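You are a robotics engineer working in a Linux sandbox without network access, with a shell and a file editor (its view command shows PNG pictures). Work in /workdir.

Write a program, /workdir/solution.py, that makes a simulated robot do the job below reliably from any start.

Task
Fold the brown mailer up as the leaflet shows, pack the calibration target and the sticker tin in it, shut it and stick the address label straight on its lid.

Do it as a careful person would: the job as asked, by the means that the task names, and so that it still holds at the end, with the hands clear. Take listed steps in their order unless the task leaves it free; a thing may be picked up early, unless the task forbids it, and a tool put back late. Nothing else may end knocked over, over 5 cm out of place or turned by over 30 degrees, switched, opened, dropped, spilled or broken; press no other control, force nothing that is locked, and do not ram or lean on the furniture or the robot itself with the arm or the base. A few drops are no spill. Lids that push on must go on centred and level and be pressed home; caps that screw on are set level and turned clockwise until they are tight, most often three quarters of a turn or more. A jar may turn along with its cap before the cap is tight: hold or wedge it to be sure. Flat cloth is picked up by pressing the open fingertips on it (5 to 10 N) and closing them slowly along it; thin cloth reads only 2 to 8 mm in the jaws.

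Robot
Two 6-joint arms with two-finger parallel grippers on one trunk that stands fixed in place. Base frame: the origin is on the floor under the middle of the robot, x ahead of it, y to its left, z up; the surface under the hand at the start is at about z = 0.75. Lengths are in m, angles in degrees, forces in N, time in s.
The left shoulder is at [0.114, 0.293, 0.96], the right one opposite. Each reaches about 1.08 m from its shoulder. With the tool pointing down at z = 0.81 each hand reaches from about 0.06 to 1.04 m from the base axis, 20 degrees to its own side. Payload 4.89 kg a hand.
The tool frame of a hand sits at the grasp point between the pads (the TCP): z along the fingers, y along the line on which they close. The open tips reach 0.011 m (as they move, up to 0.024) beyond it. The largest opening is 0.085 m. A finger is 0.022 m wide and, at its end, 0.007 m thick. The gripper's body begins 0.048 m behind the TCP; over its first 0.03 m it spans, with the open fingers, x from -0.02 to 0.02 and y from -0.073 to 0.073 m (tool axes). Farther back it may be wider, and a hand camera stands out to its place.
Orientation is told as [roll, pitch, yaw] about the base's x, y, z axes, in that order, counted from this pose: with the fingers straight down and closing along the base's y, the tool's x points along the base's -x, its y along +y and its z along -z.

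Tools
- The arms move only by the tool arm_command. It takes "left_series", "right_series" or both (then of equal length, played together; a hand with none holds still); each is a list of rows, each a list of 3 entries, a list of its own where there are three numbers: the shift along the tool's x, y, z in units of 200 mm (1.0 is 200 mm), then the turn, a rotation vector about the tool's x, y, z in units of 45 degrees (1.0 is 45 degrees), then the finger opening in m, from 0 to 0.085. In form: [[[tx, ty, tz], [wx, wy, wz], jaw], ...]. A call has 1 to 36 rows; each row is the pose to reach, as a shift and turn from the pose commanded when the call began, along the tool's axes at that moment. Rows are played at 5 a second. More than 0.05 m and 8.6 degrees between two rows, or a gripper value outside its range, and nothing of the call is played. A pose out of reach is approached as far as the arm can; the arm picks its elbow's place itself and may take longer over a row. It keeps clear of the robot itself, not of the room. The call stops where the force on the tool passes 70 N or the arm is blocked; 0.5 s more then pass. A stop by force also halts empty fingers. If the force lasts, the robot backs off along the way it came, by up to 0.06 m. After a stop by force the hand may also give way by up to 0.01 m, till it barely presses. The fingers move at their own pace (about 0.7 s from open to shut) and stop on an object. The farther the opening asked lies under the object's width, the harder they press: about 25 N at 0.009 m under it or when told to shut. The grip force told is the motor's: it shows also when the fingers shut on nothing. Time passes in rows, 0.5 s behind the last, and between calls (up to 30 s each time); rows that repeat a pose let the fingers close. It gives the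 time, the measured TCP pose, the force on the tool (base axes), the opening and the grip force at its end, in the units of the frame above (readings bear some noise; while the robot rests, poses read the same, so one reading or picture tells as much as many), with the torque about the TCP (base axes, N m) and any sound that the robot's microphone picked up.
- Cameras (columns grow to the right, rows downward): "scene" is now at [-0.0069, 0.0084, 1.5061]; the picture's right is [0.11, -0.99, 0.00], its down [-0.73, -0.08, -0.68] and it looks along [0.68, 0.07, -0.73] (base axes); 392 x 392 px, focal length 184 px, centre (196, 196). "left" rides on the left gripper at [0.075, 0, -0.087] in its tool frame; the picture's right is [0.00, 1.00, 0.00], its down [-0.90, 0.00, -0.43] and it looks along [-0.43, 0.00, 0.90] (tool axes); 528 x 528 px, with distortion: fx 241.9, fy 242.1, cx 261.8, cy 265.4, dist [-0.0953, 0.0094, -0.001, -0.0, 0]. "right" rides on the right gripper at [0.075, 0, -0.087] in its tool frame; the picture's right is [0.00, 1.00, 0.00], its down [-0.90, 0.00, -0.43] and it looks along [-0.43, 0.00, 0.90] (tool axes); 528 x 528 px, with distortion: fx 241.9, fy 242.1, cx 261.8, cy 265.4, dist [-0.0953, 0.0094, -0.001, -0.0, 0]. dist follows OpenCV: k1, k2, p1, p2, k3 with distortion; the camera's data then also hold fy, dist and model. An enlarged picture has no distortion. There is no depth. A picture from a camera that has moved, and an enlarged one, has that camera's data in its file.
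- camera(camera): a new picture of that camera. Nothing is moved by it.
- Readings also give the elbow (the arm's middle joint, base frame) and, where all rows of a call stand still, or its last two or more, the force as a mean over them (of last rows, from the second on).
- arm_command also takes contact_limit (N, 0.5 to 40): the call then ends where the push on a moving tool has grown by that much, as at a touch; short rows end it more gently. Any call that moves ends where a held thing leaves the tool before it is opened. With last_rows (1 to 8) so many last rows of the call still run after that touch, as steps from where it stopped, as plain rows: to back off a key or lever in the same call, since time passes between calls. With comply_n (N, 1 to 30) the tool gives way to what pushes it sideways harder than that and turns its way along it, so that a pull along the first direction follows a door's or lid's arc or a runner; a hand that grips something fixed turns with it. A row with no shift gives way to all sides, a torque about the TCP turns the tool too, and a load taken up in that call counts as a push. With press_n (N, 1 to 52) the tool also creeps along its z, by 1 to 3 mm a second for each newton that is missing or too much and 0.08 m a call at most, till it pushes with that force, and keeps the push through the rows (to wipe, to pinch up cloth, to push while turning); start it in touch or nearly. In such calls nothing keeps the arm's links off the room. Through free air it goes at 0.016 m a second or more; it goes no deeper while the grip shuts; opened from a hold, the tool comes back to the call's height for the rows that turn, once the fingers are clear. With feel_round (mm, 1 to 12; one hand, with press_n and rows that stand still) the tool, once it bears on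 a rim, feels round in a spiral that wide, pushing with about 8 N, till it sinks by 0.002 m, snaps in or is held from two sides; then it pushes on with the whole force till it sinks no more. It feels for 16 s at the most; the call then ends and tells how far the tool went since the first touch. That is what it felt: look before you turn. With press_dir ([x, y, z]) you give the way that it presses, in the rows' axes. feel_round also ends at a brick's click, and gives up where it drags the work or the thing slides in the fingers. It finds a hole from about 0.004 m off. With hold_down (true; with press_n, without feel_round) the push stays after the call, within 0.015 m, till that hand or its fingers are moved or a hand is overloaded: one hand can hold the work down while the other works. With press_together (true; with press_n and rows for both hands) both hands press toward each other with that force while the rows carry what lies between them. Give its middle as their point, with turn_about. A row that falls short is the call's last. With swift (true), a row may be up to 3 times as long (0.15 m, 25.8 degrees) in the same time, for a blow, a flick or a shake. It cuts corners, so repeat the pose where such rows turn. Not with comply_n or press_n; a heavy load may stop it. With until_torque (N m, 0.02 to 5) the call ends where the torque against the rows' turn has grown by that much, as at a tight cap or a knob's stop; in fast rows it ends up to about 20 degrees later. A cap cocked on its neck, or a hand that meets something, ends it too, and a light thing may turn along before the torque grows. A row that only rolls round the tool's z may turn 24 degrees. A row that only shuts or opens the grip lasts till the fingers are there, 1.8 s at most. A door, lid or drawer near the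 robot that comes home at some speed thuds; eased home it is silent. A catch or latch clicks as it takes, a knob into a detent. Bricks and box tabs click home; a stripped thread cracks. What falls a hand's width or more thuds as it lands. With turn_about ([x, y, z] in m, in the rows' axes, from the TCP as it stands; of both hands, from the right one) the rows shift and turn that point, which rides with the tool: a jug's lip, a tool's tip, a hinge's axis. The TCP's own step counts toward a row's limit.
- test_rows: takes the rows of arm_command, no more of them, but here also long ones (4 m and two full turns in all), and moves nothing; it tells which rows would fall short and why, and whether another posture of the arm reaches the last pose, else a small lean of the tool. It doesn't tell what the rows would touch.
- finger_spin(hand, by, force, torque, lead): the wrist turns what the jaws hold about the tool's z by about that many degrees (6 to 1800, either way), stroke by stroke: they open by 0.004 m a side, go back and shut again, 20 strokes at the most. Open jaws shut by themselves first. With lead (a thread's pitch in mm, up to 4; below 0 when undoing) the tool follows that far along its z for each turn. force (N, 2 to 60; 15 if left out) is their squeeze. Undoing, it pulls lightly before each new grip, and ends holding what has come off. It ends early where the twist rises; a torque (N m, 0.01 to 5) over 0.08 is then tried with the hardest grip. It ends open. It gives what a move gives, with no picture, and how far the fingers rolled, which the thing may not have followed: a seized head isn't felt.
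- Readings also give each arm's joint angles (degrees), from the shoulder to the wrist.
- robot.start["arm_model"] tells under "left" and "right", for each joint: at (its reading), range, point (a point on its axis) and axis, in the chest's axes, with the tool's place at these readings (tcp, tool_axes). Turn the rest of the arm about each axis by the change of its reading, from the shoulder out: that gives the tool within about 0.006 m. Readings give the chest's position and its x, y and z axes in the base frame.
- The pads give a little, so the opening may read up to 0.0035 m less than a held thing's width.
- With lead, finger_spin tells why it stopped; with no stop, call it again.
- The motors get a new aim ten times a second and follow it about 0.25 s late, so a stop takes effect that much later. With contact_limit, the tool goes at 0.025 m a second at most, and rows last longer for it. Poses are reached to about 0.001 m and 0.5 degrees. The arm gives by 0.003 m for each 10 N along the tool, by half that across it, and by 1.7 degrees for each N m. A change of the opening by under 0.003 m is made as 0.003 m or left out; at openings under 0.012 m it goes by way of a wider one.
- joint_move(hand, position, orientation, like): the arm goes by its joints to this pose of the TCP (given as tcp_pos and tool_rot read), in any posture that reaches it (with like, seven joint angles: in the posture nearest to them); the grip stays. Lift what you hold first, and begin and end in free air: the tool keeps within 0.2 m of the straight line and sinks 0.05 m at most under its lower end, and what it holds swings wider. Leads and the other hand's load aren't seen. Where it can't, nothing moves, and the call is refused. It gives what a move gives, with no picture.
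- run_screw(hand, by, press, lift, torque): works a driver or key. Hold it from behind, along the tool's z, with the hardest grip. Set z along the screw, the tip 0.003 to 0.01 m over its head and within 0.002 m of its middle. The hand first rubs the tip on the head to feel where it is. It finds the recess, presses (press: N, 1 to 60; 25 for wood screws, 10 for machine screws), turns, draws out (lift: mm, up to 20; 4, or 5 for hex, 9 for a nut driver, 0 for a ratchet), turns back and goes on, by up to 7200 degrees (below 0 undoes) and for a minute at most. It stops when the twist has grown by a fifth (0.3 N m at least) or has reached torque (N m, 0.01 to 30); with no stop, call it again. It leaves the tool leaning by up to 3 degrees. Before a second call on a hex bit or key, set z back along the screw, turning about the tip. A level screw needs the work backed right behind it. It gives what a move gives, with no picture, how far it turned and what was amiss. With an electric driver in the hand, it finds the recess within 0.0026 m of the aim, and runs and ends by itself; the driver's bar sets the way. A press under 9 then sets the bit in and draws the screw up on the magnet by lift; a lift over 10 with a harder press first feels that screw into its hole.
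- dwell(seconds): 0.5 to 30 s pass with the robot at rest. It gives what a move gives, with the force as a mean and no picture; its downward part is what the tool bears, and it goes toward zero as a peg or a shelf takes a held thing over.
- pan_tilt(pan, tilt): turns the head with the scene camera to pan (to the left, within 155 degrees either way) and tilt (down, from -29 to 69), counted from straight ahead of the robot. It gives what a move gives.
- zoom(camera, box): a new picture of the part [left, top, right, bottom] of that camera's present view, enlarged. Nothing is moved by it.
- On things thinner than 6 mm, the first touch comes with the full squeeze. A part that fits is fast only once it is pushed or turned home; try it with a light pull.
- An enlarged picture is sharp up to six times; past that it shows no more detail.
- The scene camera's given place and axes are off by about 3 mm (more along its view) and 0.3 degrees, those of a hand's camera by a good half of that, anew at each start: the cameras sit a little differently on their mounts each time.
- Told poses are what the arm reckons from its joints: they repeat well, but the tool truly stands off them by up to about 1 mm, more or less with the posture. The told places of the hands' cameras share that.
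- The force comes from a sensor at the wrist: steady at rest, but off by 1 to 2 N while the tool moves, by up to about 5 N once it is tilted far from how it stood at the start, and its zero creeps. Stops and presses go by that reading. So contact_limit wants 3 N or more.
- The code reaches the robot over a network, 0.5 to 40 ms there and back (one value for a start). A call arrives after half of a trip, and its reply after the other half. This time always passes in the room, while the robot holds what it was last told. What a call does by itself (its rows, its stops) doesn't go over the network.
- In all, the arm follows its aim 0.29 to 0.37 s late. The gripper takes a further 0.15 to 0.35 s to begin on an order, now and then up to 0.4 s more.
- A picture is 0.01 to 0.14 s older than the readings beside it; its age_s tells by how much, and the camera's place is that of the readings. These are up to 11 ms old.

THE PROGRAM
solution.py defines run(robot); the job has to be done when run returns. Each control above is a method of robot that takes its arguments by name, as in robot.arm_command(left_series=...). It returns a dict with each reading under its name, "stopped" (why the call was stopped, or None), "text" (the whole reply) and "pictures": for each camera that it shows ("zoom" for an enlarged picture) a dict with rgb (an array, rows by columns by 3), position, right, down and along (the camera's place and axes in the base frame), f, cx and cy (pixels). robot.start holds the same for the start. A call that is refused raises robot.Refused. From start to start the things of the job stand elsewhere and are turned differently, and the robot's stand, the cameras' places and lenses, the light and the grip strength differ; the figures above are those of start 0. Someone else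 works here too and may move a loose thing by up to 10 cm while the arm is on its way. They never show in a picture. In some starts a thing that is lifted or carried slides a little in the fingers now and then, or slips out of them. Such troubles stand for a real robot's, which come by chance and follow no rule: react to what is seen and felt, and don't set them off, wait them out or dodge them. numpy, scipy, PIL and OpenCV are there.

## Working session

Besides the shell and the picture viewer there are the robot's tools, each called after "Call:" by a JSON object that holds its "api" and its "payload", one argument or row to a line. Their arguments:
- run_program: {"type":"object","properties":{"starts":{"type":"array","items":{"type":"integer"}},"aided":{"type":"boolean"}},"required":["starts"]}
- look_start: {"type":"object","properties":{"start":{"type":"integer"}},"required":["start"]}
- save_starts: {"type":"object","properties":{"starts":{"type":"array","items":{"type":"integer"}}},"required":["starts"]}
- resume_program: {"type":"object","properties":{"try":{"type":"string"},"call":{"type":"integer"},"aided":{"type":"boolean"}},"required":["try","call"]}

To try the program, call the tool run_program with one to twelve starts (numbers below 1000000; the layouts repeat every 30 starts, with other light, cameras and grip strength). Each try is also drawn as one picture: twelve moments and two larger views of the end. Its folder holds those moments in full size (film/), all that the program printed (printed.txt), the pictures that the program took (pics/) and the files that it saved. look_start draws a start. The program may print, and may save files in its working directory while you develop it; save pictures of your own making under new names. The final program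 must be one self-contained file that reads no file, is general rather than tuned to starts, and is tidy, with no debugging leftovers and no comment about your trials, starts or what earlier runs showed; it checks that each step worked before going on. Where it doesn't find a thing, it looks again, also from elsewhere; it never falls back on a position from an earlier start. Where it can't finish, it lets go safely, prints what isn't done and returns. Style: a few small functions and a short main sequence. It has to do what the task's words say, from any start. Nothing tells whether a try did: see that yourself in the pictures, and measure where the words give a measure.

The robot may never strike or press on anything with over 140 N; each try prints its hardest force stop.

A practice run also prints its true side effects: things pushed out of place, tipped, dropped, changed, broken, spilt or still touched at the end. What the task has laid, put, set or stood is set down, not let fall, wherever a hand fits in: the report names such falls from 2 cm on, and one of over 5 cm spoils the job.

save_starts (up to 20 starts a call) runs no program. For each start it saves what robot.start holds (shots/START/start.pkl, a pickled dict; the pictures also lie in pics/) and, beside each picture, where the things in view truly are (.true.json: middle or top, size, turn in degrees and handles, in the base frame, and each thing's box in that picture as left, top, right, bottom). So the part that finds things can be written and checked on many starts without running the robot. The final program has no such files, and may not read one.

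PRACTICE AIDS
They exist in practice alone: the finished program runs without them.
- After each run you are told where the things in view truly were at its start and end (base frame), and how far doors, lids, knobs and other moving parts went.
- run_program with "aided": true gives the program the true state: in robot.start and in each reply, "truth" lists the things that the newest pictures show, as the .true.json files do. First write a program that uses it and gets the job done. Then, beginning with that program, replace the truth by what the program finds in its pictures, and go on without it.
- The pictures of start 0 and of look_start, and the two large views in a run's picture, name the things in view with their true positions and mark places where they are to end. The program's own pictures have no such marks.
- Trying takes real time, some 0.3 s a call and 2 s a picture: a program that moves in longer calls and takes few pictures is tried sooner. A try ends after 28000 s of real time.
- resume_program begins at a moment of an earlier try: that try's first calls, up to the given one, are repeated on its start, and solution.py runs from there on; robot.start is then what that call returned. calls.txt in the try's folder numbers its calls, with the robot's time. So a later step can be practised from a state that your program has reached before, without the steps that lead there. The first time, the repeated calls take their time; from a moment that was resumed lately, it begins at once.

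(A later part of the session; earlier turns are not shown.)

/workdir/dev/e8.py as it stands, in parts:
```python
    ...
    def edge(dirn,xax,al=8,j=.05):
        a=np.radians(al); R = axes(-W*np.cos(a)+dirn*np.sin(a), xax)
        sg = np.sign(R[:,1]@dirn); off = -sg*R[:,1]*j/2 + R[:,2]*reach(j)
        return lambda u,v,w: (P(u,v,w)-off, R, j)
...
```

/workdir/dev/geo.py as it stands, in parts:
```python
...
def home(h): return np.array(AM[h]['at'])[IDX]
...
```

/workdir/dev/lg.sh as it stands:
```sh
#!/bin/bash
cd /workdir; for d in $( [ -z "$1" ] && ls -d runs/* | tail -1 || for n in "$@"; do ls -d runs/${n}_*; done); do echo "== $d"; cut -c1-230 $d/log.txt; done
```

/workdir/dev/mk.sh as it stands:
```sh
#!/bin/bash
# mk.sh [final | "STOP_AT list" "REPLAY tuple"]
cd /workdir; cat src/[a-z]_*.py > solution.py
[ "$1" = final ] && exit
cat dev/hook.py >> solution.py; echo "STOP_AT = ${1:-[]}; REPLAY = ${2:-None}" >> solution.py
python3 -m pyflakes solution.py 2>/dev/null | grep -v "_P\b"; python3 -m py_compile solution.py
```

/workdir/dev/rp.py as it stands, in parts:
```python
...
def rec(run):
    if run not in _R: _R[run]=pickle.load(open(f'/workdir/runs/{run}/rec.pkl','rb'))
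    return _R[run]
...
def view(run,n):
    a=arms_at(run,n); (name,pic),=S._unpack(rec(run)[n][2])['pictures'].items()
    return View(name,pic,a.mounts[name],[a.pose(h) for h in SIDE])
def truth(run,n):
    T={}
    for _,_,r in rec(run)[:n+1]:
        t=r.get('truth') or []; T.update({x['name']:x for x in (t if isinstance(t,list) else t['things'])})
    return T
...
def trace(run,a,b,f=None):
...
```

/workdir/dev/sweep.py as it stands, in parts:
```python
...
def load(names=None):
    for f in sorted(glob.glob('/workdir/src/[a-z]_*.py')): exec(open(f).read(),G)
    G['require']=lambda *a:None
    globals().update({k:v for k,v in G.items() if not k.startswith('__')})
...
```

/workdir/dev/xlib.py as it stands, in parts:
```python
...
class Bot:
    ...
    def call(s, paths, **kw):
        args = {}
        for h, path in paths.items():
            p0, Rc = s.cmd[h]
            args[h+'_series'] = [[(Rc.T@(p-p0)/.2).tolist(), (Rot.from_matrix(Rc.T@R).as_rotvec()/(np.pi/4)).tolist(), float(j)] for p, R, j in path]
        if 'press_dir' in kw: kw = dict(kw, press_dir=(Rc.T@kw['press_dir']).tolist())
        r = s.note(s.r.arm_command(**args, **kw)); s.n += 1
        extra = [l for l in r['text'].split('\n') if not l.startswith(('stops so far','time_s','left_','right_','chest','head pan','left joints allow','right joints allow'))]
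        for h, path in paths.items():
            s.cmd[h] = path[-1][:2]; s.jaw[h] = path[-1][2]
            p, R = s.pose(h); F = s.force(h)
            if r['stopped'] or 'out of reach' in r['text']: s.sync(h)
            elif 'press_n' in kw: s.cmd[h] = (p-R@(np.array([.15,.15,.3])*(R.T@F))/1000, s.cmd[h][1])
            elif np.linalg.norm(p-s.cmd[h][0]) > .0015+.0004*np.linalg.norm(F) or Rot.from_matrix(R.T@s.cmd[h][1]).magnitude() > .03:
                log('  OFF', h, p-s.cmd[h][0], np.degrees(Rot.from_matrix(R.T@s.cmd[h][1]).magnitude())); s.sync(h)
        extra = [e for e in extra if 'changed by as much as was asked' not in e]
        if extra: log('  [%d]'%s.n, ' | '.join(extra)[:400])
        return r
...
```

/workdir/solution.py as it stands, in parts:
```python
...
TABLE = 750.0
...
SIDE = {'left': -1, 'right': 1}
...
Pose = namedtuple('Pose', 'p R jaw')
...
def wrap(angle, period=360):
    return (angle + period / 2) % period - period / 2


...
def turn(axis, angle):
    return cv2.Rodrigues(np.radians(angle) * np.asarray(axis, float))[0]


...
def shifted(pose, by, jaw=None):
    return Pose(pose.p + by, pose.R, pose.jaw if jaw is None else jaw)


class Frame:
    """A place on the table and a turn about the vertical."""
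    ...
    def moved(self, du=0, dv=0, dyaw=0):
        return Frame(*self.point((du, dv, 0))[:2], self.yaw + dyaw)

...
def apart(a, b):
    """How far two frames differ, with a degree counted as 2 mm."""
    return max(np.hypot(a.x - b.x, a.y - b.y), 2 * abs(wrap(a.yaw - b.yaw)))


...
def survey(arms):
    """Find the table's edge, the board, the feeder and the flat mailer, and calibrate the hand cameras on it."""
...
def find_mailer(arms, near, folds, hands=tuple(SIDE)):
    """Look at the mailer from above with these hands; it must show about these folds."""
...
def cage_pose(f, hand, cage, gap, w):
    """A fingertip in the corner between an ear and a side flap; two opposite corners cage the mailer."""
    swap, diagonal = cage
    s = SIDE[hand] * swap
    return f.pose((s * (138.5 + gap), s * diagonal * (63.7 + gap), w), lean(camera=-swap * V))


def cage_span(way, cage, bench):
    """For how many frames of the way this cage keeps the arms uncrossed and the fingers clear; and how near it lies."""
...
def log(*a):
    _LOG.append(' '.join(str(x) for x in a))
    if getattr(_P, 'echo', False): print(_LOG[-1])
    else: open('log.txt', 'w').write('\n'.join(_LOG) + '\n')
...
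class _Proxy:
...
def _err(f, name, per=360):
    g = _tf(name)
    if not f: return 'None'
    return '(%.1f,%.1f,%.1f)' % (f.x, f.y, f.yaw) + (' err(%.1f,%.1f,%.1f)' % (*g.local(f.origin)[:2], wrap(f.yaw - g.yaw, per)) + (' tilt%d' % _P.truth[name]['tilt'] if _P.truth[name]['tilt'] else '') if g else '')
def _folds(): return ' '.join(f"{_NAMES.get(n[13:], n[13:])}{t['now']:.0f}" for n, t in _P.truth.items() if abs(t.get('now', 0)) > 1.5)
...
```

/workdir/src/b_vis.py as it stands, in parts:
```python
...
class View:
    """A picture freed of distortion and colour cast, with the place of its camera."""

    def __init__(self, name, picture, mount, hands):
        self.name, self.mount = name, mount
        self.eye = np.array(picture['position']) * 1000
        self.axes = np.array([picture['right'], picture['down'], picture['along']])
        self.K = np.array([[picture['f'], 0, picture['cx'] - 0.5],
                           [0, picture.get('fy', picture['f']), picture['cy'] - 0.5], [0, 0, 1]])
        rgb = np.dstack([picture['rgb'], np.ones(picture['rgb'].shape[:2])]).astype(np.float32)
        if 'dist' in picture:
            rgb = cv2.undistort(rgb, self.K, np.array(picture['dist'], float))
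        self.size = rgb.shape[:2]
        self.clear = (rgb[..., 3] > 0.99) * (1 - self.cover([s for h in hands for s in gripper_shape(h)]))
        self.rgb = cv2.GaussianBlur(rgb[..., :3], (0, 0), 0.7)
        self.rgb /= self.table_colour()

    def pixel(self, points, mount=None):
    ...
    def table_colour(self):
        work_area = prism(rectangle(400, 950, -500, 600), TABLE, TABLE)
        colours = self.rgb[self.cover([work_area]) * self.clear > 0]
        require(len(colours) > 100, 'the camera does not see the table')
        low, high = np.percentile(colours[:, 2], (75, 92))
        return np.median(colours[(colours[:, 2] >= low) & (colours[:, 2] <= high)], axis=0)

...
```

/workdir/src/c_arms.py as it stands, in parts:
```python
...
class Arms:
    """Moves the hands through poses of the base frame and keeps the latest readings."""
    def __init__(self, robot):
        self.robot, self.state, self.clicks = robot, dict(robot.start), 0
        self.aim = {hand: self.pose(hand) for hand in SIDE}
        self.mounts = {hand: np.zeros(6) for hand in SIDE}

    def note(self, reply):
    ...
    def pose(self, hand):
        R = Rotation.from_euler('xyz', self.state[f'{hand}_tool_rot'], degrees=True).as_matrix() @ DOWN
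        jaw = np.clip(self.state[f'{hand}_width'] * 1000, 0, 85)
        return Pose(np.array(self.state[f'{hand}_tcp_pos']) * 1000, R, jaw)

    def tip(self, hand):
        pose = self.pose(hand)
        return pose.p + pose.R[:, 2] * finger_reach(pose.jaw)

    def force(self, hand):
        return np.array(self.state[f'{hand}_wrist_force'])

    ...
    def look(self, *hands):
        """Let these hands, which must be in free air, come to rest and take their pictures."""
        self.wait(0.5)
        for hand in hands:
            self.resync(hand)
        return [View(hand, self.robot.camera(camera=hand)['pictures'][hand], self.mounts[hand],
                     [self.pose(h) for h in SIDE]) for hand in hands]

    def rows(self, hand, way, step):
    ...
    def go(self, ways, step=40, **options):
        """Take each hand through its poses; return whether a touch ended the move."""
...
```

```bash
cd /workdir; python3 - <<'E'
p='/workdir/src/b_vis.py'; s=open(p).read()
s=s.replace("def __init__(self, name, picture, mount, hands):","def __init__(self, name, picture, mount, white, hands):")
s=s.replace("        self.rgb /= self.table_colour()\n","        table = self.table_colour()\n        self.white = table if white is None else white * np.clip(table[2] / white[2], 0.8, 1.3)\n        self.rgb /= self.white\n")
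open(p,'w').write(s)
p='/workdir/src/c_arms.py'; s=open(p).read()
s=s.replace("        self.mounts = {hand: np.zeros(6) for hand in SIDE}\n","        self.mounts, self.whites = {hand: np.zeros(6) for hand in SIDE}, {}\n")
s=s.replace('''        return [View(hand, self.robot.camera(camera=hand)['pictures'][hand], self.mounts[hand],
                     [self.pose(h) for h in SIDE]) for hand in hands]
''','''        views = [View(hand, self.robot.camera(camera=hand)['pictures'][hand], self.mounts[hand], self.whites.get(hand),
                      [self.pose(h) for h in SIDE]) for hand in hands]
        self.whites = {**{view.name: view.white for view in views}, **self.whites}
        return views
''')
open(p,'w').write(s)
p='/workdir/dev/rp.py'; s=open(p).read()
s=s.replace("    return View(name,pic,a.mounts[name],[a.pose(h) for h in SIDE])","    n0=[k for k,c in enumerate(rec(run)) if c[0]=='camera' and c[1]['camera']==name][0]\n    return View(name,pic,a.mounts[name],None if n==n0 else view(run,n0).white,[a.pose(h) for h in SIDE])")
open(p,'w').write(s)
E
dev/mk.sh; cat >> solution.py <<'E'
def _run(robot):
    arms = Arms(robot); bench, blank = survey(arms); home = Frame(bench.edge.x + 130, 70, -90); rng = np.random.default_rng(1)
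    for k in range(16):
        w = (-2, -0.7, 0.3, 1.0)[k % 4]
        blank = find_mailer(arms, blank, {}).frame
        goal = home.moved(rng.uniform(-20, 20), rng.uniform(-20, 20), (-1) ** k * 25) if k // 2 % 2 or k % 3 else home.moved(0, -100, 0)
        way = [Frame(*p) for p in np.linspace((blank.x, blank.y, blank.yaw), (goal.x, goal.y, blank.yaw + wrap(goal.yaw - blank.yaw)), 16)]
        span, _, cage = max((*cage_span(way, (a, b), bench), (a, b)) for a in (-1, 1) for b in (-1, 1)); way = way[:span]
        if span < 3: log('no span'); continue
        both = lambda *places: {hand: [cage_pose(f, hand, cage, gap, w) for f, gap, w in places] for hand in SIDE}
        arms.go(both((way[0], 8, 110), (way[0], 8, 25))); arms.go(both((way[0], 8, 6), (way[0], 8, w)), step=5)
        o = ' '.join('%.1f/%.1fN' % (arms.tip(h)[2] - TABLE, arms.force(h)[2]) for h in SIDE)
        try: arms.go(both((way[0], 4, w), *[(f, 1, w) for f in way + way[-1:] * 2]), step=15)
        except Failed: o += ' STOP'
        o += ' | ' + ' '.join('%.1f/%.1fN' % (arms.tip(h)[2] - TABLE, arms.force(h)[2]) for h in SIDE)
        log('=== w', w, 'span', span, o, 'moved %.0f' % apart(way[0], way[-1]), _err(way[-1], 'brown mailer'))
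        arms.go({h: [shifted(arms.aim[h], 110 * W)] for h in SIDE}); blank = way[-1]
E
```

```text
(no output)
```

Call:
{"api": "run_program", "payload": {
  "starts": [11,9],
  "aided": true
}}

```text
start 11: the program ran to its end; ended at 191 s after 132 calls; force stops 2, the hardest at 70 N; side effects: none; picture: runs/036_start11/film.png
truly, at the start (base frame, m): brown mailer middle [0.554, 0.001, 0.751], turned -53.0 degrees; calibration target middle [0.544, 0.431, 0.766], turned -99.0 degrees; brown mailer inside top [0.557, 0.003, 0.753], turned -53.0 degrees; sticker tin middle [0.628, 0.41, 0.766], turned -111.0 degrees; address label middle [0.486, -0.265, 0.825], turned -80.0 degrees; kitting board middle [0.581, 0.422, 0.754], turned -104.0 degrees; brown mailer right front ear middle [0.555, -0.133, 0.751], turned to -0.0 degrees (shut 90.0, open 0.0); brown mailer right outer wall middle [0.624, -0.093, 0.751], turned to -0.0 degrees (shut 90.0, open 0.0); brown mailer front wall middle [0.49, -0.047, 0.751], turned to 0.0 degrees (shut 90.0, open 0.0); label feeder middle [0.546, -0.254, 0.787], turned -80.0 degrees; brown mailer right wall top middle [0.644, -0.119, 0.751], turned to -0.0 degrees (shut 90.0, open 0.0); brown mailer right inner wall middle [0.663, -0.144, 0.751], turned to -0.0 degrees (shut 90.0, open 0.0); brown mailer right back ear middle [0.681, -0.037, 0.751], turned to 0.0 degrees (shut 90.0, open 0.0); brown mailer back wall middle [0.618, 0.049, 0.751], turned to -0.0 degrees (shut 90.0, open 0.0); table scale tare button middle [0.694, 0.72, 0.769], slid to -0.0 (shut 0.0, open 0.002); brown mailer left front ear middle [0.426, 0.039, 0.751], turned to -0.0 degrees (shut 90.0, open 0.0)
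truly, at the end (base frame, m): brown mailer middle [0.46, 0.059, 0.752], turned -98.0 degrees; calibration target middle [0.544, 0.431, 0.766], turned -99.0 degrees; brown mailer inside top [0.464, 0.058, 0.753], turned -98.0 degrees; sticker tin middle [0.628, 0.41, 0.766], turned -111.0 degrees; address label middle [0.46, -0.301, 0.825], turned -52.0 degrees; brown mailer right front ear middle [0.367, -0.037, 0.751], turned to -0.8 degrees (shut 90.0, open 0.0); brown mailer left back ear middle [0.552, 0.155, 0.752], turned to 0.4 degrees (shut 90.0, open 0.0); brown mailer right outer wall middle [0.444, -0.058, 0.752], turned to -0.4 degrees (shut 90.0, open 0.0); brown mailer right wall top middle [0.44, -0.09, 0.752], turned to 0.5 degrees (shut 90.0, open 0.0); brown mailer right inner wall middle [0.436, -0.121, 0.752], turned to 0.4 degrees (shut 90.0, open 0.0); brown mailer left lid wing middle [0.631, 0.135, 0.752], turned to 0.4 degrees (shut 90.0, open 0.0); brown mailer left wall top middle [0.48, 0.207, 0.752], turned to 0.1 degrees (shut 90.0, open 0.0); brown mailer left outer wall middle [0.475, 0.175, 0.752], turned to 0.2 degrees (shut 90.0, open 0.0); brown mailer left inner wall middle [0.484, 0.239, 0.752], turned to -0.1 degrees (shut 90.0, open 0.0); brown mailer front wall middle [0.38, 0.07, 0.752], turned to -0.2 degrees (shut 90.0, open 0.0); brown mailer back wall middle [0.54, 0.048, 0.752], turned to -0.1 degrees (shut 90.0, open 0.0)
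truly, parts that move: brown mailer right front ear turns from 90 (shut) to 0 (open) degrees: -0 at the start, -4.8 to 0.7 on the way, -0.8 at the end; brown mailer right outer wall turns from 90 (shut) to 0 (open) degrees: -0 at the start, -1.2 to 0.7 on the way, -0.4 at the end; brown mailer front wall turns from 90 (shut) to 0 (open) degrees: 0 at the start, -0.3 to 0 on the way, -0.2 at the end; brown mailer right wall top turns from 90 (shut) to 0 (open) degrees: -0 at the start, -0 to 0.5 on the way, 0.5 at the end; brown mailer right inner wall turns from 90 (shut) to 0 (open) degrees: -0 at the start, -0 to 0.4 on the way, 0.4 at the end; brown mailer right back ear turns from 90 (shut) to 0 (open) degrees: 0 at the start, -0.1 to 1.3 on the way, 1.3 at the end; brown mailer back wall turns from 90 (shut) to 0 (open) degrees: -0 at the start, -0.2 to 0.1 on the way, -0.1 at the end; table scale tare button slides from 0 (shut) to 2 (open) mm: -0 at the start, -0 to -0 on the way, -0 at the end

start 9: the program ran to its end; ended at 193 s after 132 calls; force stops 2, the hardest at 70 N; side effects: none; picture: runs/036_start9/film.png
truly, at the start (base frame, m): brown mailer middle [0.556, 0.105, 0.751], turned -85.0 degrees; calibration target middle [0.642, 0.429, 0.766], turned -32.0 degrees; brown mailer inside top [0.56, 0.105, 0.753], turned -85.0 degrees; sticker tin middle [0.693, 0.498, 0.766], turned -44.0 degrees; address label middle [0.606, -0.26, 0.825], turned -113.0 degrees; brown mailer right inner wall middle [0.572, -0.076, 0.751], turned to -0.0 degrees (shut 90.0, open 0.0); brown mailer right wall top middle [0.569, -0.044, 0.751], turned to -0.0 degrees (shut 90.0, open 0.0); brown mailer right outer wall middle [0.566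, -0.012, 0.751], turned to -0.0 degrees (shut 90.0, open 0.0); brown mailer right front ear middle [0.487, -0.009, 0.751], turned to -0.0 degrees (shut 90.0, open 0.0); brown mailer right back ear middle [0.644, 0.005, 0.751], turned to 0.0 degrees (shut 90.0, open 0.0); kitting board middle [0.665, 0.46, 0.754], turned -37.0 degrees; brown mailer left inner wall middle [0.54, 0.286, 0.751], turned to -0.0 degrees (shut 90.0, open 0.0); brown mailer front wall middle [0.476, 0.098, 0.751], turned to 0.0 degrees (shut 90.0, open 0.0); label feeder middle [0.663, -0.283, 0.787], turned -113.0 degrees; brown mailer right lid wing middle [0.724, 0.021, 0.751], turned to 0.0 degrees (shut 90.0, open 0.0); brown mailer left wall top middle [0.543, 0.254, 0.751], turned to -0.0 degrees (shut 90.0, open 0.0)
truly, at the end (base frame, m): brown mailer middle [0.59, 0.039, 0.752], turned -107.0 degrees; calibration target middle [0.642, 0.429, 0.766], turned -32.0 degrees; brown mailer inside top [0.594, 0.038, 0.753], turned -107.0 degrees; sticker tin middle [0.693, 0.498, 0.766], turned -44.0 degrees; address label middle [0.606, -0.26, 0.825], turned -113.0 degrees; brown mailer right front ear middle [0.483, -0.041, 0.752], turned to -0.0 degrees (shut 90.0, open 0.0); brown mailer left back ear middle [0.697, 0.119, 0.752], turned to -0.0 degrees (shut 90.0, open 0.0); brown mailer left wall top middle [0.633, 0.182, 0.752], turned to 0.0 degrees (shut 90.0, open 0.0); brown mailer left outer wall middle [0.624, 0.151, 0.752], turned to -0.0 degrees (shut 90.0, open 0.0); brown mailer left inner wall middle [0.642, 0.213, 0.752], turned to -0.0 degrees (shut 90.0, open 0.0); brown mailer left lid wing middle [0.771, 0.087, 0.752], turned to 0.1 degrees (shut 90.0, open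 0.0); brown mailer right outer wall middle [0.556, -0.074, 0.752], turned to -0.0 degrees (shut 90.0, open 0.0); brown mailer right wall top middle [0.547, -0.105, 0.752], turned to 0.1 degrees (shut 90.0, open 0.0); brown mailer right inner wall middle [0.538, -0.135, 0.752], turned to 0.0 degrees (shut 90.0, open 0.0); brown mailer front wall middle [0.513, 0.062, 0.752], turned to -0.1 degrees (shut 90.0, open 0.0); brown mailer back wall middle [0.667, 0.016, 0.752], turned to -0.0 degrees (shut 90.0, open 0.0)
truly, parts that move: brown mailer right inner wall turns from 90 (shut) to 0 (open) degrees: -0 at the start, -0 to -0 on the way, 0 at the end; brown mailer right wall top turns from 90 (shut) to 0 (open) degrees: -0 at the start, -0 to 0.1 on the way, 0.1 at the end; brown mailer right outer wall turns from 90 (shut) to 0 (open) degrees: -0 at the start, -0.1 to 0.2 on the way, -0 at the end; brown mailer right front ear turns from 90 (shut) to 0 (open) degrees: -0 at the start, -2.7 to 1.4 on the way, -0 at the end; brown mailer right back ear turns from 90 (shut) to 0 (open) degrees: 0 at the start, -0.2 to 1.1 on the way, 0 at the end; brown mailer left inner wall turns from 90 (shut) to 0 (open) degrees: -0 at the start, -0 to -0 on the way, -0 at the end; brown mailer front wall turns from 90 (shut) to 0 (open) degrees: 0 at the start, -0.3 to 0 on the way, -0.1 at the end; brown mailer right lid wing turns from 90 (shut) to 0 (open) degrees: 0 at the start, 0 to 0.1 on the way, 0.1 at the end
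```

```bash
cd /workdir; dev/lg.sh 036 | grep -v ' mailer ('
```

```text
== runs/036_start11
#0 0s survey
   #4 feeder (545.1,-252.2,279.9) err(-2.0,-0.6,-0.1) sup 0.56
   edge 393.0 -89.6 board (579.9,417.3,76.1) err(4.8,0.1,0.1) blank (553.0,-0.0,307.2) err(0.2,-1.4,0.2) [-0.7   0.07  4.28  0.16  0.39 -0.07] [ 0.23 -0.39  2.12  0.13  0.08 -0.29]
=== w -2 span 16 0.3/8.2N 0.3/3.7N | -2.2/0.8N 0.3/8.8N moved 147 (423.0,70.0,270.0) err(0.3,-8.0,2.0)
   #23 stopped in row 5 (left hand): the force on the tool passed its limit a
=== w -0.7 span 6 0.2/4.2N -0.6/0.1N STOP | 0.4/3.3N -0.7/0.1N moved 38 (464.2,69.7,260.6) err(0.2,32.3,-7.4)
=== w 0.3 span 3 0.4/0.6N 0.7/0.5N | 0.3/0.2N 0.7/-0.1N moved 15 (445.2,72.0,271.8) err(0.1,2.2,0.8)
=== w 1.0 span 4 0.6/0.4N 0.5/0.5N | 0.7/0.0N 0.4/0.9N moved 16 (456.7,72.8,265.7) err(-2.0,10.6,-3.3)
=== w -2 span 4 -1.8/1.1N 0.3/8.6N | -2.7/1.6N -0.0/6.8N moved 15 (459.4,68.2,275.2) err(2.2,7.3,2.2)
=== w -0.7 span 16 0.4/2.6N 0.4/3.1N | 0.5/0.7N 0.4/3.4N moved 56 (504.1,68.0,245.0) err(1.0,2.7,-1.0)
=== w 0.3 span 16 0.4/0.8N 0.3/0.9N | 0.4/0.1N 3.1/8.4N moved 98 (524.5,59.9,295.0) err(-4.5,-0.9,4.0)
=== w 1.0 span 16 0.7/0.8N 0.9/0.2N | 0.7/0.5N 3.2/6.7N moved 92 (534.5,76.8,245.0) err(-10.9,-4.7,-9.0)
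=== w -2 span 16 0.2/5.8N 0.3/5.6N | 0.4/6.1N 0.2/9.1N moved 81 (521.1,77.9,295.0) err(-0.1,-3.1,1.0)
=== w -0.7 span 16 0.2/2.8N 0.3/3.7N | 0.4/3.9N -0.0/0.1N moved 99 (423.0,70.0,270.0) err(-0.2,-5.0,-2.0)
=== w 0.3 span 9 -0.1/0.5N 0.8/0.3N | -0.0/0.1N 0.2/2.2N moved 51 (475.2,77.7,284.3) err(-0.0,3.3,1.3)
=== w 1.0 span 16 1.3/0.7N 1.2/0.4N | 0.7/0.7N 3.1/6.1N moved 76 (513.5,81.9,245.0) err(-5.2,2.9,-5.0)
=== w -2 span 16 0.2/6.4N 0.3/6.6N | -2.8/0.1N 0.3/5.4N moved 85 (423.0,70.0,270.0) err(-0.8,-6.0,2.0)
   #119 stopped in row 6 (left hand): the force on the tool passed its limit a
=== w -0.7 span 10 0.2/2.9N -0.5/0.7N STOP | 0.4/1.7N -0.1/0.4N moved 55 (477.8,63.9,254.4) err(2.1,44.0,-11.6)
no span
=== w 1.0 span 7 0.9/0.4N 0.7/0.4N | 1.1/0.4N 1.6/2.3N moved 41 (471.7,61.7,257.9) err(-4.4,12.2,-4.1)
end #132 190s real 201s cpu 11s | 
== runs/036_start9
#0 0s survey
   #4 feeder (661.6,-280.6,247.4) err(-1.7,-2.2,0.4) sup 0.56
   edge 442.0 -90.0 board (664.6,460.6,143.0) err(-0.6,0.2,0.0) blank (556.7,104.7,275.1) err(0.3,0.7,0.1) [-0.02  0.37 -0.11  0.06 -0.26 -0.09] [-0.31  0.67  2.16  0.03 -0.05  0.15]
=== w -2 span 16 0.3/5.4N 0.1/6.2N | 0.2/4.5N -2.1/0.0N moved 91 (472.0,70.0,270.0) err(-0.1,-5.0,-1.0)
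   #23 stopped in row 6 (left hand): the force on the tool passed its limit a
=== w -0.7 span 5 0.4/3.0N -1.3/0.3N STOP | 0.3/1.0N -1.1/0.6N moved 31 (505.4,69.6,264.4) err(-0.9,17.4,-4.6)
no span
=== w 1.0 span 5 1.1/-0.5N 1.0/0.7N | 1.1/0.1N 1.1/0.3N moved 22 (509.4,71.3,262.5) err(-4.9,12.1,-4.5)
=== w -2 span 9 0.4/5.6N 0.1/6.6N | 0.2/6.9N 0.4/6.5N moved 39 (534.9,61.7,282.1) err(0.0,4.0,1.1)
=== w -0.7 span 16 0.1/2.2N 0.4/2.3N | 0.3/3.7N 0.1/2.6N moved 73 (553.1,68.0,245.0) err(-1.4,0.6,0.0)
=== w 0.3 span 16 0.6/0.5N 0.6/0.2N | 3.1/7.9N 2.6/9.3N moved 100 (573.5,59.9,295.0) err(1.2,0.1,6.0)
=== w 1.0 span 16 0.8/-0.5N 1.6/0.9N | 2.6/5.4N 3.1/5.6N moved 88 (583.5,76.8,245.0) err(-8.6,-2.1,-8.0)
=== w -2 span 16 0.1/6.4N 0.3/5.2N | 0.1/5.6N 0.3/8.7N moved 84 (570.1,77.9,295.0) err(-0.6,-1.8,1.0)
=== w -0.7 span 16 0.4/2.7N 0.4/2.8N | 0.2/3.8N -0.3/0.2N moved 100 (472.0,70.0,270.0) err(0.9,-3.0,-1.0)
=== w 0.3 span 9 -0.1/0.0N 0.4/1.9N | 0.1/0.8N 0.4/2.1N moved 51 (524.1,77.7,283.7) err(-0.4,1.2,0.7)
=== w 1.0 span 16 1.3/0.1N 1.9/0.2N | 1.1/-0.5N 3.1/7.3N moved 77 (562.5,81.9,245.0) err(-5.6,3.7,-4.0)
=== w -2 span 16 0.3/5.7N 0.2/7.3N | -2.0/-0.1N 0.1/5.5N moved 85 (472.0,70.0,270.0) err(-0.9,-4.0,1.0)
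   #115 stopped in row 12 (left hand): the force on the tool passed its limit 
=== w -0.7 span 10 0.1/2.4N -1.4/0.7N STOP | 0.3/1.1N -0.7/0.6N moved 54 (527.6,63.7,254.4) err(-0.4,6.7,-1.6)
=== w 0.3 span 16 0.5/0.6N 0.3/1.7N | 0.1/0.8N 0.3/3.3N moved 77 (591.2,70.6,295.0) err(0.4,2.3,1.0)
=== w 1.0 span 16 0.9/-0.1N 1.3/1.0N | 2.8/4.2N 3.1/5.5N moved 99 (581.0,51.5,245.0) err(-9.4,-12.3,-8.0)
end #132 193s real 207s cpu 10s | 
```

```bash
cd /workdir; cat > /tmp/t.py <<'E'
import sys; sys.path.insert(0,'/workdir/dev')
from rp import *
run='036_start11'; last=None
for n,(name,kw,r) in enumerate(rec(run)):
    T=r.get('truth') or []; T=T if isinstance(T,list) else T['things']
    cur={t['name']:(t['centre'],t['yaw']) for t in T if t['name'] in('address label','label feeder')}
    if cur and cur!=last: print(n,name,r['time_s'],cur,r.get('right_tcp_pos')); last=cur
for run,n in (('036_start11',23),('036_start11',119),('036_start9',23),('036_start9',115)):
    trace(run,n-1,n,Frame(0,0,0)); print(rec(run)[n][2]['text'].split('stops so far')[1][:400].replace('\n',' / '))
E
python3 /tmp/t.py | cut -c1-330
```

```text
0 start 0.0 {'address label': ([0.486, -0.265, 0.825], -80.0), 'label feeder': ([0.546, -0.254, 0.787], -80.0)} [0.5533, -0.089, 1.0604]
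13 arm_command 17.8 {'address label': ([0.486, -0.265, 0.825], -80.0)} [0.6983, -0.0746, 0.799]
15 arm_command 24.1 {'address label': ([0.46, -0.301, 0.825], -52.0)} [0.4902, -0.0707, 0.774]
17 arm_command 26.9 {'address label': ([0.46, -0.301, 0.825], -52.0), 'label feeder': ([0.508, -0.264, 0.787], -52.0)} [0.4235, -0.0801, 1.0127]
21 arm_command 30.4 {'address label': ([0.46, -0.301, 0.825], -52.0)} [0.3502, -0.0741, 0.7987]
25 arm_command 36.8 {'address label': ([0.46, -0.301, 0.825], -52.0), 'label feeder': ([0.508, -0.264, 0.787], -52.0)} [0.4633, -0.0805, 1.0138]
29 arm_command 40.5 {'address label': ([0.46, -0.301, 0.825], -52.0)} [0.4979, -0.0783, 0.7993]
33 arm_command 47.1 {'address label': ([0.46, -0.301, 0.825], -52.0), 'label feeder': ([0.508, -0.264, 0.787], -52.0)} [0.4457, -0.0782, 1.0139]
37 arm_command 50.6 {'address label': ([0.46, -0.301, 0.825], -52.0)} [0.3719, -0.0766, 0.7987]
41 arm_command 57.2 {'address label': ([0.46, -0.301, 0.825], -52.0), 'label feeder': ([0.508, -0.264, 0.787], -52.0)} [0.4566, -0.0777, 1.0138]
45 arm_command 60.8 {'address label': ([0.46, -0.301, 0.825], -52.0)} [0.5169, -0.0738, 0.799]
49 arm_command 67.5 {'address label': ([0.46, -0.301, 0.825], -52.0), 'label feeder': ([0.508, -0.264, 0.787], -52.0)} [0.4594, -0.082, 1.0141]
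53 arm_command 71.0 {'address label': ([0.46, -0.301, 0.825], -52.0)} [0.3894, -0.081, 0.7984]
57 arm_command 80.4 {'address label': ([0.46, -0.301, 0.825], -52.0), 'label feeder': ([0.508, -0.264, 0.787], -52.0)} [0.5049, -0.082, 1.0143]
61 arm_command 84.0 {'address label': ([0.46, -0.301, 0.825], -52.0)} [0.5056, -0.0935, 0.7984]
65 arm_command 93.3 {'address label': ([0.46, -0.301, 0.825], -52.0), 'label feeder': ([0.508, -0.264, 0.787], -52.0)} [0.5238, -0.0903, 1.013]
70 arm_command 98.6 {'address label': ([0.46, -0.301, 0.825], -52.0)} [0.5113, -0.1059, 0.7746]
81 arm_command 119.0 {'address label': ([0.46, -0.301, 0.825], -52.0), 'label feeder': ([0.508, -0.264, 0.787], -52.0)} [0.5209, -0.0718, 1.0136]
85 arm_command 122.5 {'address label': ([0.46, -0.301, 0.825], -52.0)} [0.5153, -0.0849, 0.7982]
89 arm_command 131.7 {'address label': ([0.46, -0.301, 0.825], -52.0), 'label feeder': ([0.508, -0.264, 0.787], -52.0)} [0.4228, -0.0802, 1.0141]
93 arm_command 135.2 {'address label': ([0.46, -0.301, 0.825], -52.0)} [0.5015, -0.0744, 0.7987]
113 arm_command 168.6 {'address label': ([0.46, -0.301, 0.825], -52.0), 'label feeder': ([0.508, -0.264, 0.787], -52.0)} [0.4235, -0.0809, 1.0135]
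117 arm_command 172.2 {'address label': ([0.46, -0.301, 0.825], -52.0)} [0.3478, -0.0748, 0.799]
121 arm_command 178.7 {'address label': ([0.46, -0.301, 0.825], -52.0), 'label feeder': ([0.508, -0.264, 0.787], -52.0)} [0.4778, -0.0868, 1.0139]
129 arm_command 184.8 {'address label': ([0.46, -0.301, 0.825], -52.0)} [0.3505, -0.0739, 0.7991]
22 32s arm 6 L[501.9 214.3   0.2] F[-1.2  0.4  4.2] j0.0 R[350.2 -74.2  -0.6] F[0.2 0.7 0.1] j0.0   (array([428.,  70.]), -92, 0) 
23 34s arm 9 L[505.4 206.2   0.4] F[-1.6 -0.2  3.3] j0.0 R[362.  -65.4  -0.7] F[0.2 0.3 0.1] j0.0 stopped in row 5 (left hand): the force   (array([432.,  71.]), -92, 0) 
: 1, the hardest at 70 N / stopped in row 5 (left hand): the force on the tool passed its limit at 70 N (the readings are from after the stop); the commanded pose is now the measured one
118 174s arm 6 L[499.3 213.9   0.2] F[-0.8  0.7  2.9] j0.0 R[348.  -74.4  -0.5] F[0.4 0.3 0.7] j0.0   (array([425.,  71.]), -92, 0) 
119 176s arm 13 L[509.3 202.2   0.4] F[-1.   0.3  1.7] j0.0 R[359.7 -65.1  -0.1] F[-0.2  0.4  0.4] j0.0 stopped in row 6 (left hand): the force   (array([434.,  69.]), -94, 0) 
: 2, the hardest at 70 N / stopped in row 6 (left hand): the force on the tool passed its limit at 70 N (the readings are from after the stop); the commanded pose is now the measured one
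22 31s arm 6 L[544.1 217.6   0.4] F[-0.5  0.5  3. ] j0.0 R[407.1 -78.7  -1.3] F[0.1 0.6 0.3] j0.0   (array([475.,  70.]), -88, 0) 
23 33s arm 8 L[559.9 206.8   0.3] F[-0.7  0.3  1. ] j0.0 R[420.6 -68.3  -1.1] F[-0.1  0.2  0.6] j0.0 stopped in row 6 (left hand): the force   (array([488.,  69.]), -91, 0) 
: 1, the hardest at 70 N / stopped in row 6 (left hand): the force on the tool passed its limit at 70 N (the readings are from after the stop); the commanded pose is now the measured one
114 164s arm 6 L[549.4 213.7   0.1] F[-0.1  0.2  2.4] j0.0 R[399.5 -74.9  -1.4] F[ 0.  -0.1  0.7] j0.0   (array([475.,  69.]), -91, 0) 
115 167s arm 13 L[617.3 184.7   0.3] F[-0.7  0.2  1.1] j0.0 R[426.5 -54.2  -0.7] F[-0.8 -0.5  0.6] j0.0 stopped in row 12 (left hand): the force  (array([521.,  65.]), -104, 0) 
: 2, the hardest at 70 N / stopped in row 12 (left hand): the force on the tool passed its limit at 70 N (the readings are from after the stop); the commanded pose is now the measured one
```

View /workdir/runs/036_start11/film.png

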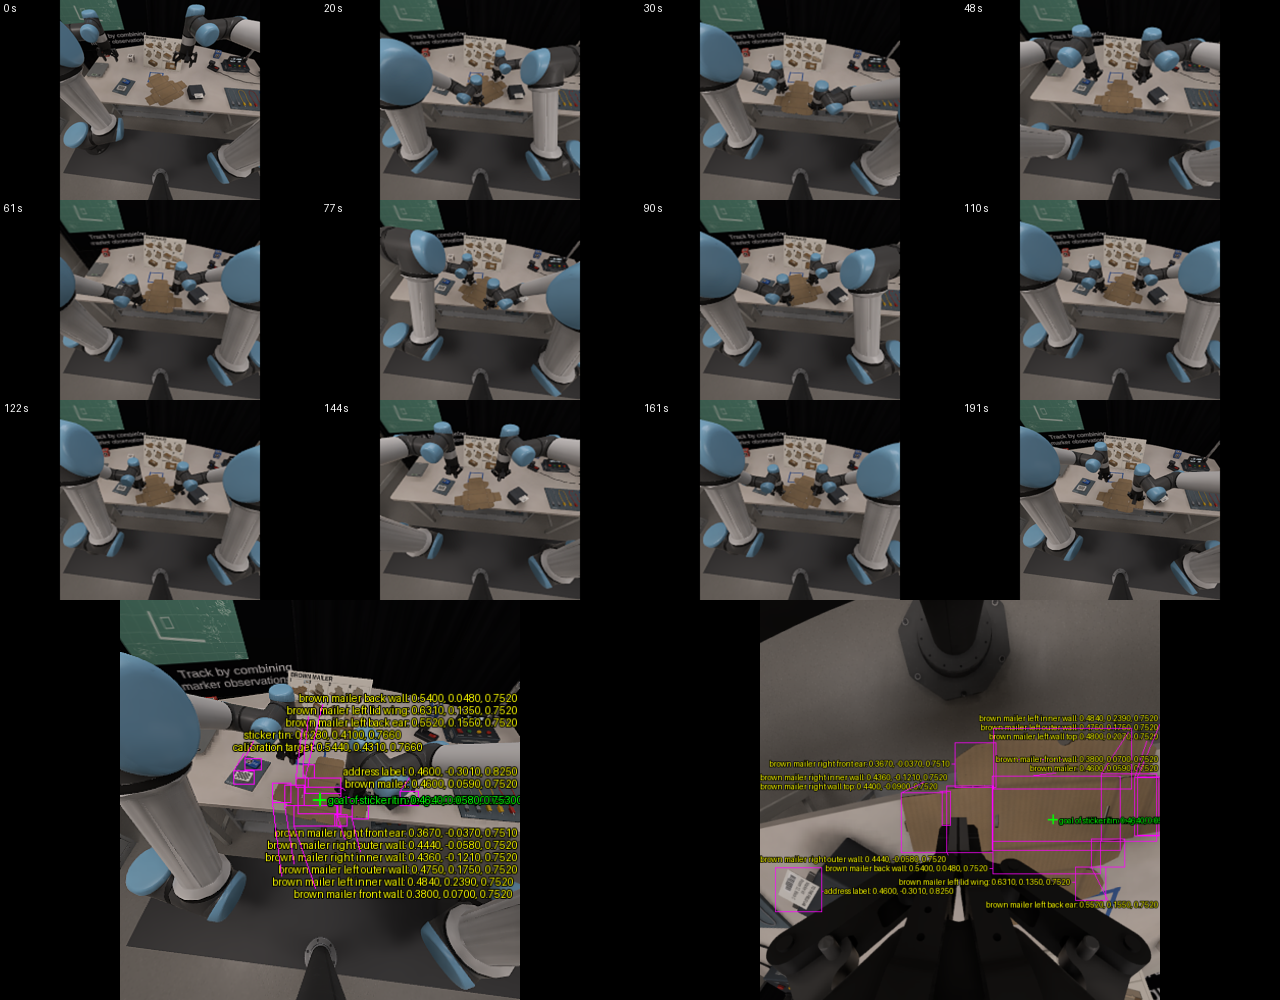

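```bash
cd /workdir; dev/mk.sh; cat >> solution.py <<'E'
def run(robot):
    R = _pk.load(open('/workdir/runs/036_start11/rec.pkl', 'rb')); kw = R[23][1]
    global _P; _P = _Proxy(robot); arms = Arms(_P); base = dict(arms.aim)
    way = {}
    for h in SIDE:
        p, Q, _ = base[h]; p = p + W * (-0.9 if h == 'left' else 0)
        way[h] = [Pose(p + Q @ np.array(r[0]) * 200, Q @ turn(r[1], 45), 0) for r in kw[h + '_series']]
    arms.aim = {h: base[h]._replace(jaw=0) for h in SIDE}
    try:
        for k in range(7):
            for t in (0.34, 0.5, 1):
                arms.go({h: [Pose(arms.aim[h].p + (way[h][k].p - arms.aim[h].p) * t, way[h][k].R, 0)] for h in SIDE})
                log(k, *[f'{np.round(arms.tip(h) - TABLE * W, 1)} F{arms.force(h)} T{arms.state[h + "_ft_torque"]}' for h in SIDE], _P.truth['brown mailer']['centre'][:2], _folds())
    except Failed as e: log(e)
E
```

```text
(no output)
```

Call:
{"api": "resume_program", "payload": {
  "try": "runs/036_start11",
  "call": 22,
  "aided": true
}}

```text
start 11: the program ran to its end; ended at 51 s after 21 calls; force stops 0; side effects: pk mailer right front ear is still touched; pk mailer left back ear is still touched; pk mailer right side is still touched; picture: runs/037_start11/film.png
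truly, at the start (base frame, m): brown mailer middle [0.554, 0.001, 0.751], turned -53.0 degrees; calibration target middle [0.544, 0.431, 0.766], turned -99.0 degrees; brown mailer inside top [0.557, 0.003, 0.753], turned -53.0 degrees; sticker tin middle [0.628, 0.41, 0.766], turned -111.0 degrees; address label middle [0.486, -0.265, 0.825], turned -80.0 degrees; kitting board middle [0.581, 0.422, 0.754], turned -104.0 degrees; brown mailer right front ear middle [0.555, -0.133, 0.751], turned to -0.0 degrees (shut 90.0, open 0.0); brown mailer right outer wall middle [0.624, -0.093, 0.751], turned to -0.0 degrees (shut 90.0, open 0.0); brown mailer front wall middle [0.49, -0.047, 0.751], turned to 0.0 degrees (shut 90.0, open 0.0); label feeder middle [0.546, -0.254, 0.787], turned -80.0 degrees; brown mailer right wall top middle [0.644, -0.119, 0.751], turned to -0.0 degrees (shut 90.0, open 0.0); brown mailer right inner wall middle [0.663, -0.144, 0.751], turned to -0.0 degrees (shut 90.0, open 0.0); brown mailer right back ear middle [0.681, -0.037, 0.751], turned to 0.0 degrees (shut 90.0, open 0.0); brown mailer back wall middle [0.618, 0.049, 0.751], turned to -0.0 degrees (shut 90.0, open 0.0); table scale tare button middle [0.694, 0.72, 0.769], slid to -0.0 (shut 0.0, open 0.002); brown mailer left front ear middle [0.426, 0.039, 0.751], turned to -0.0 degrees (shut 90.0, open 0.0)
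truly, at the end (base frame, m): brown mailer middle [0.46, 0.071, 0.752], turned -98.0 degrees; calibration target middle [0.544, 0.431, 0.766], turned -99.0 degrees; brown mailer inside top [0.464, 0.07, 0.753], turned -98.0 degrees; sticker tin middle [0.628, 0.41, 0.766], turned -111.0 degrees; brown mailer left back ear middle [0.554, 0.166, 0.752], turned to 0.0 degrees (shut 90.0, open 0.0); brown mailer right front ear middle [0.367, -0.025, 0.751], turned to -0.3 degrees (shut 90.0, open 0.0); brown mailer right outer wall middle [0.444, -0.046, 0.752], turned to -0.2 degrees (shut 90.0, open 0.0); brown mailer left wall top middle [0.481, 0.219, 0.752], turned to -0.0 degrees (shut 90.0, open 0.0); brown mailer left outer wall middle [0.477, 0.187, 0.752], turned to 0.2 degrees (shut 90.0, open 0.0); brown mailer right inner wall middle [0.435, -0.109, 0.752], turned to 0.2 degrees (shut 90.0, open 0.0); brown mailer left inner wall middle [0.485, 0.25, 0.752], turned to -0.3 degrees (shut 90.0, open 0.0); brown mailer left lid wing middle [0.632, 0.146, 0.752], turned to 0.1 degrees (shut 90.0, open 0.0); brown mailer back wall middle [0.54, 0.06, 0.752], turned to -0.1 degrees (shut 90.0, open 0.0); brown mailer front wall middle [0.381, 0.082, 0.752], turned to -0.2 degrees (shut 90.0, open 0.0); brown mailer right back ear middle [0.524, -0.047, 0.752], turned to 1.3 degrees (shut 90.0, open 0.0); brown mailer left front ear middle [0.397, 0.188, 0.752], turned to 1.0 degrees (shut 90.0, open 0.0)
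truly, parts that move: brown mailer right front ear turns from 90 (shut) to 0 (open) degrees: -0 at the start, -0.7 to 0.1 on the way, -0.3 at the end; brown mailer right outer wall turns from 90 (shut) to 0 (open) degrees: -0 at the start, -0.2 to 0.4 on the way, -0.2 at the end; brown mailer front wall turns from 90 (shut) to 0 (open) degrees: 0 at the start, -0.2 to 0 on the way, -0.2 at the end; brown mailer right wall top turns from 90 (shut) to 0 (open) degrees: -0 at the start, -0 to 0.2 on the way, 0.2 at the end; brown mailer right inner wall turns from 90 (shut) to 0 (open) degrees: -0 at the start, -0 to 0.2 on the way, 0.2 at the end; brown mailer right back ear turns from 90 (shut) to 0 (open) degrees: 0 at the start, 0 to 1.3 on the way, 1.3 at the end; brown mailer back wall turns from 90 (shut) to 0 (open) degrees: -0 at the start, -0.2 to -0 on the way, -0.1 at the end; table scale tare button slides from 0 (shut) to 2 (open) mm: -0 at the start, -0 to -0 on the way, -0 at the end
F[-0.1  0.1  0.7] T[-0.03, -0.02, -0.01] [0.428, 0.07] 
1 [495.6 208.5   0.5] F[2.6 1.6 4.3] T[-0.08, 0.01, 0.0] [357.6 -67.7  -0.4] F[0.  0.  0.5] T[-0.01, 0.0, -0.01] [0.428, 0.07] 
2 [497.2 208.1   0.6] F[-3.9  1.8  7. ] T[-0.01, -0.02, 0.01] [ 3.585e+02 -6.670e+01 -1.000e-01] F[-0.3 -0.3  0. ] T[0.03, -0.04, 0.01] [0.428, 0.07] 
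2 [5.011e+02 2.068e+02 4.000e-01] F[-4.2  1.1  7. ] T[-0.08, -0.02, -0.02] [ 3.60e+02 -6.64e+01  1.00e-01] F[-0.4  0.4  0.1] T[-0.06, -0.05, 0.01] [0.428, 0.07] 
2 [5.044e+02 2.062e+02 3.000e-01] F[-4.6  0.8  6.7] T[-0.05, -0.1, 0.0] [ 3.613e+02 -6.560e+01  1.000e-01] F[-0.4  0.1  0. ] T[-0.05, -0.03, 0.0] [0.429, 0.07] 
3 [5.093e+02 2.056e+02 5.000e-01] F[-3.6  1.4  6.9] T[0.02, 0.06, 0.01] [361.8 -64.7  -0. ] F[-0.5 -0.2  0.4] T[-0.03, -0.05, -0.01] [0.432, 0.071] 
3 [5.125e+02 2.050e+02 5.000e-01] F[-4.2  1.   7.3] T[-0.07, 0.0, -0.01] [ 3.638e+02 -6.440e+01  1.000e-01] F[-0.1 -0.3  0.2] T[0.0, 0.02, 0.0] [0.434, 0.071] 
3 [5.169e+02 2.040e+02 4.000e-01] F[-3.7  0.9  6.1] T[0.06, 0.01, 0.0] [365.2 -63.7  -0.4] F[-0.4  0.4 -0.1] T[-0.08, -0.04, -0.01] [0.437, 0.071] 
4 [5.201e+02 2.038e+02 5.000e-01] F[-2.8  2.4  7.4] T[-0.03, -0.01, 0.05] [ 3.667e+02 -6.270e+01 -3.000e-01] F[-0.3 -0.4  0.4] T[-0.05, -0.01, 0.02] [0.44, 0.071] 
4 [5.244e+02 2.026e+02 2.000e-01] F[-5.   2.5  9.1] T[-0.01, -0.01, 0.0] [ 3.68e+02 -6.18e+01 -3.00e-01] F[-0.5  0.   0.2] T[-0.05, -0.05, 0.0] [0.443, 0.071] 
4 [5.281e+02 2.018e+02 3.000e-01] F[-4.7  0.6  7.9] T[-0.03, 0.0, 0.0] [ 3.697e+02 -6.150e+01  1.000e-01] F[-0.5 -0.3  0.2] T[0.01, -0.04, 0.0] [0.445, 0.071] 
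5 [5.311e+02 2.014e+02 4.000e-01] F[-4.4  1.1  6.7] T[-0.03, -0.07, 0.01] [370.4 -60.7  -0. ] F[-0.8 -0.2  0.1] T[-0.02, -0.06, 0.0] [0.447, 0.071] 
5 [5.356e+02 2.003e+02 3.000e-01] F[-3.4  1.   7. ] T[-0.08, 0.06, 0.0] [ 3.72e+02 -5.97e+01  2.00e-01] F[-0.5  0.   0.1] T[-0.07, -0.01, 0.01] [0.451, 0.071] 
5 [5.393e+02 1.996e+02 3.000e-01] F[-4.9  0.3  8.2] T[-0.01, -0.04, 0.0] [ 3.739e+02 -5.930e+01  1.000e-01] F[-0.4  0.3  0.2] T[-0.11, 0.01, 0.0] [0.453, 0.071] 
6 [5.429e+02 1.991e+02 3.000e-01] F[-4.4  1.5  8. ] T[-0.04, -0.01, -0.01] [374.7 -58.5  -0.8] F[-0.8 -0.2  0.5] T[-0.05, -0.05, 0.0] [0.455, 0.071] 
6 [5.468e+02 1.980e+02 4.000e-01] F[-3.9  2.8  7.6] T[-0.1, -0.03, 0.01] [376.4 -57.4  -0.6] F[-0.6 -0.9  0.6] T[-0.01, 0.04, 0.02] [0.458, 0.071] 
6 [550.5 197.2   0.6] F[-3.6  0.3  7.1] T[0.0, 0.03, 0.0] [377.9 -57.   -0.5] F[-0.1 -0.5 -0.3] T[-0.03, 0.05, 0.01] [0.46, 0.071]
```

```bash
cd /workdir; dev/lg.sh
```

```text
== runs/037_start11cut: runs/037_start11/log.txt: No such file or directory
```

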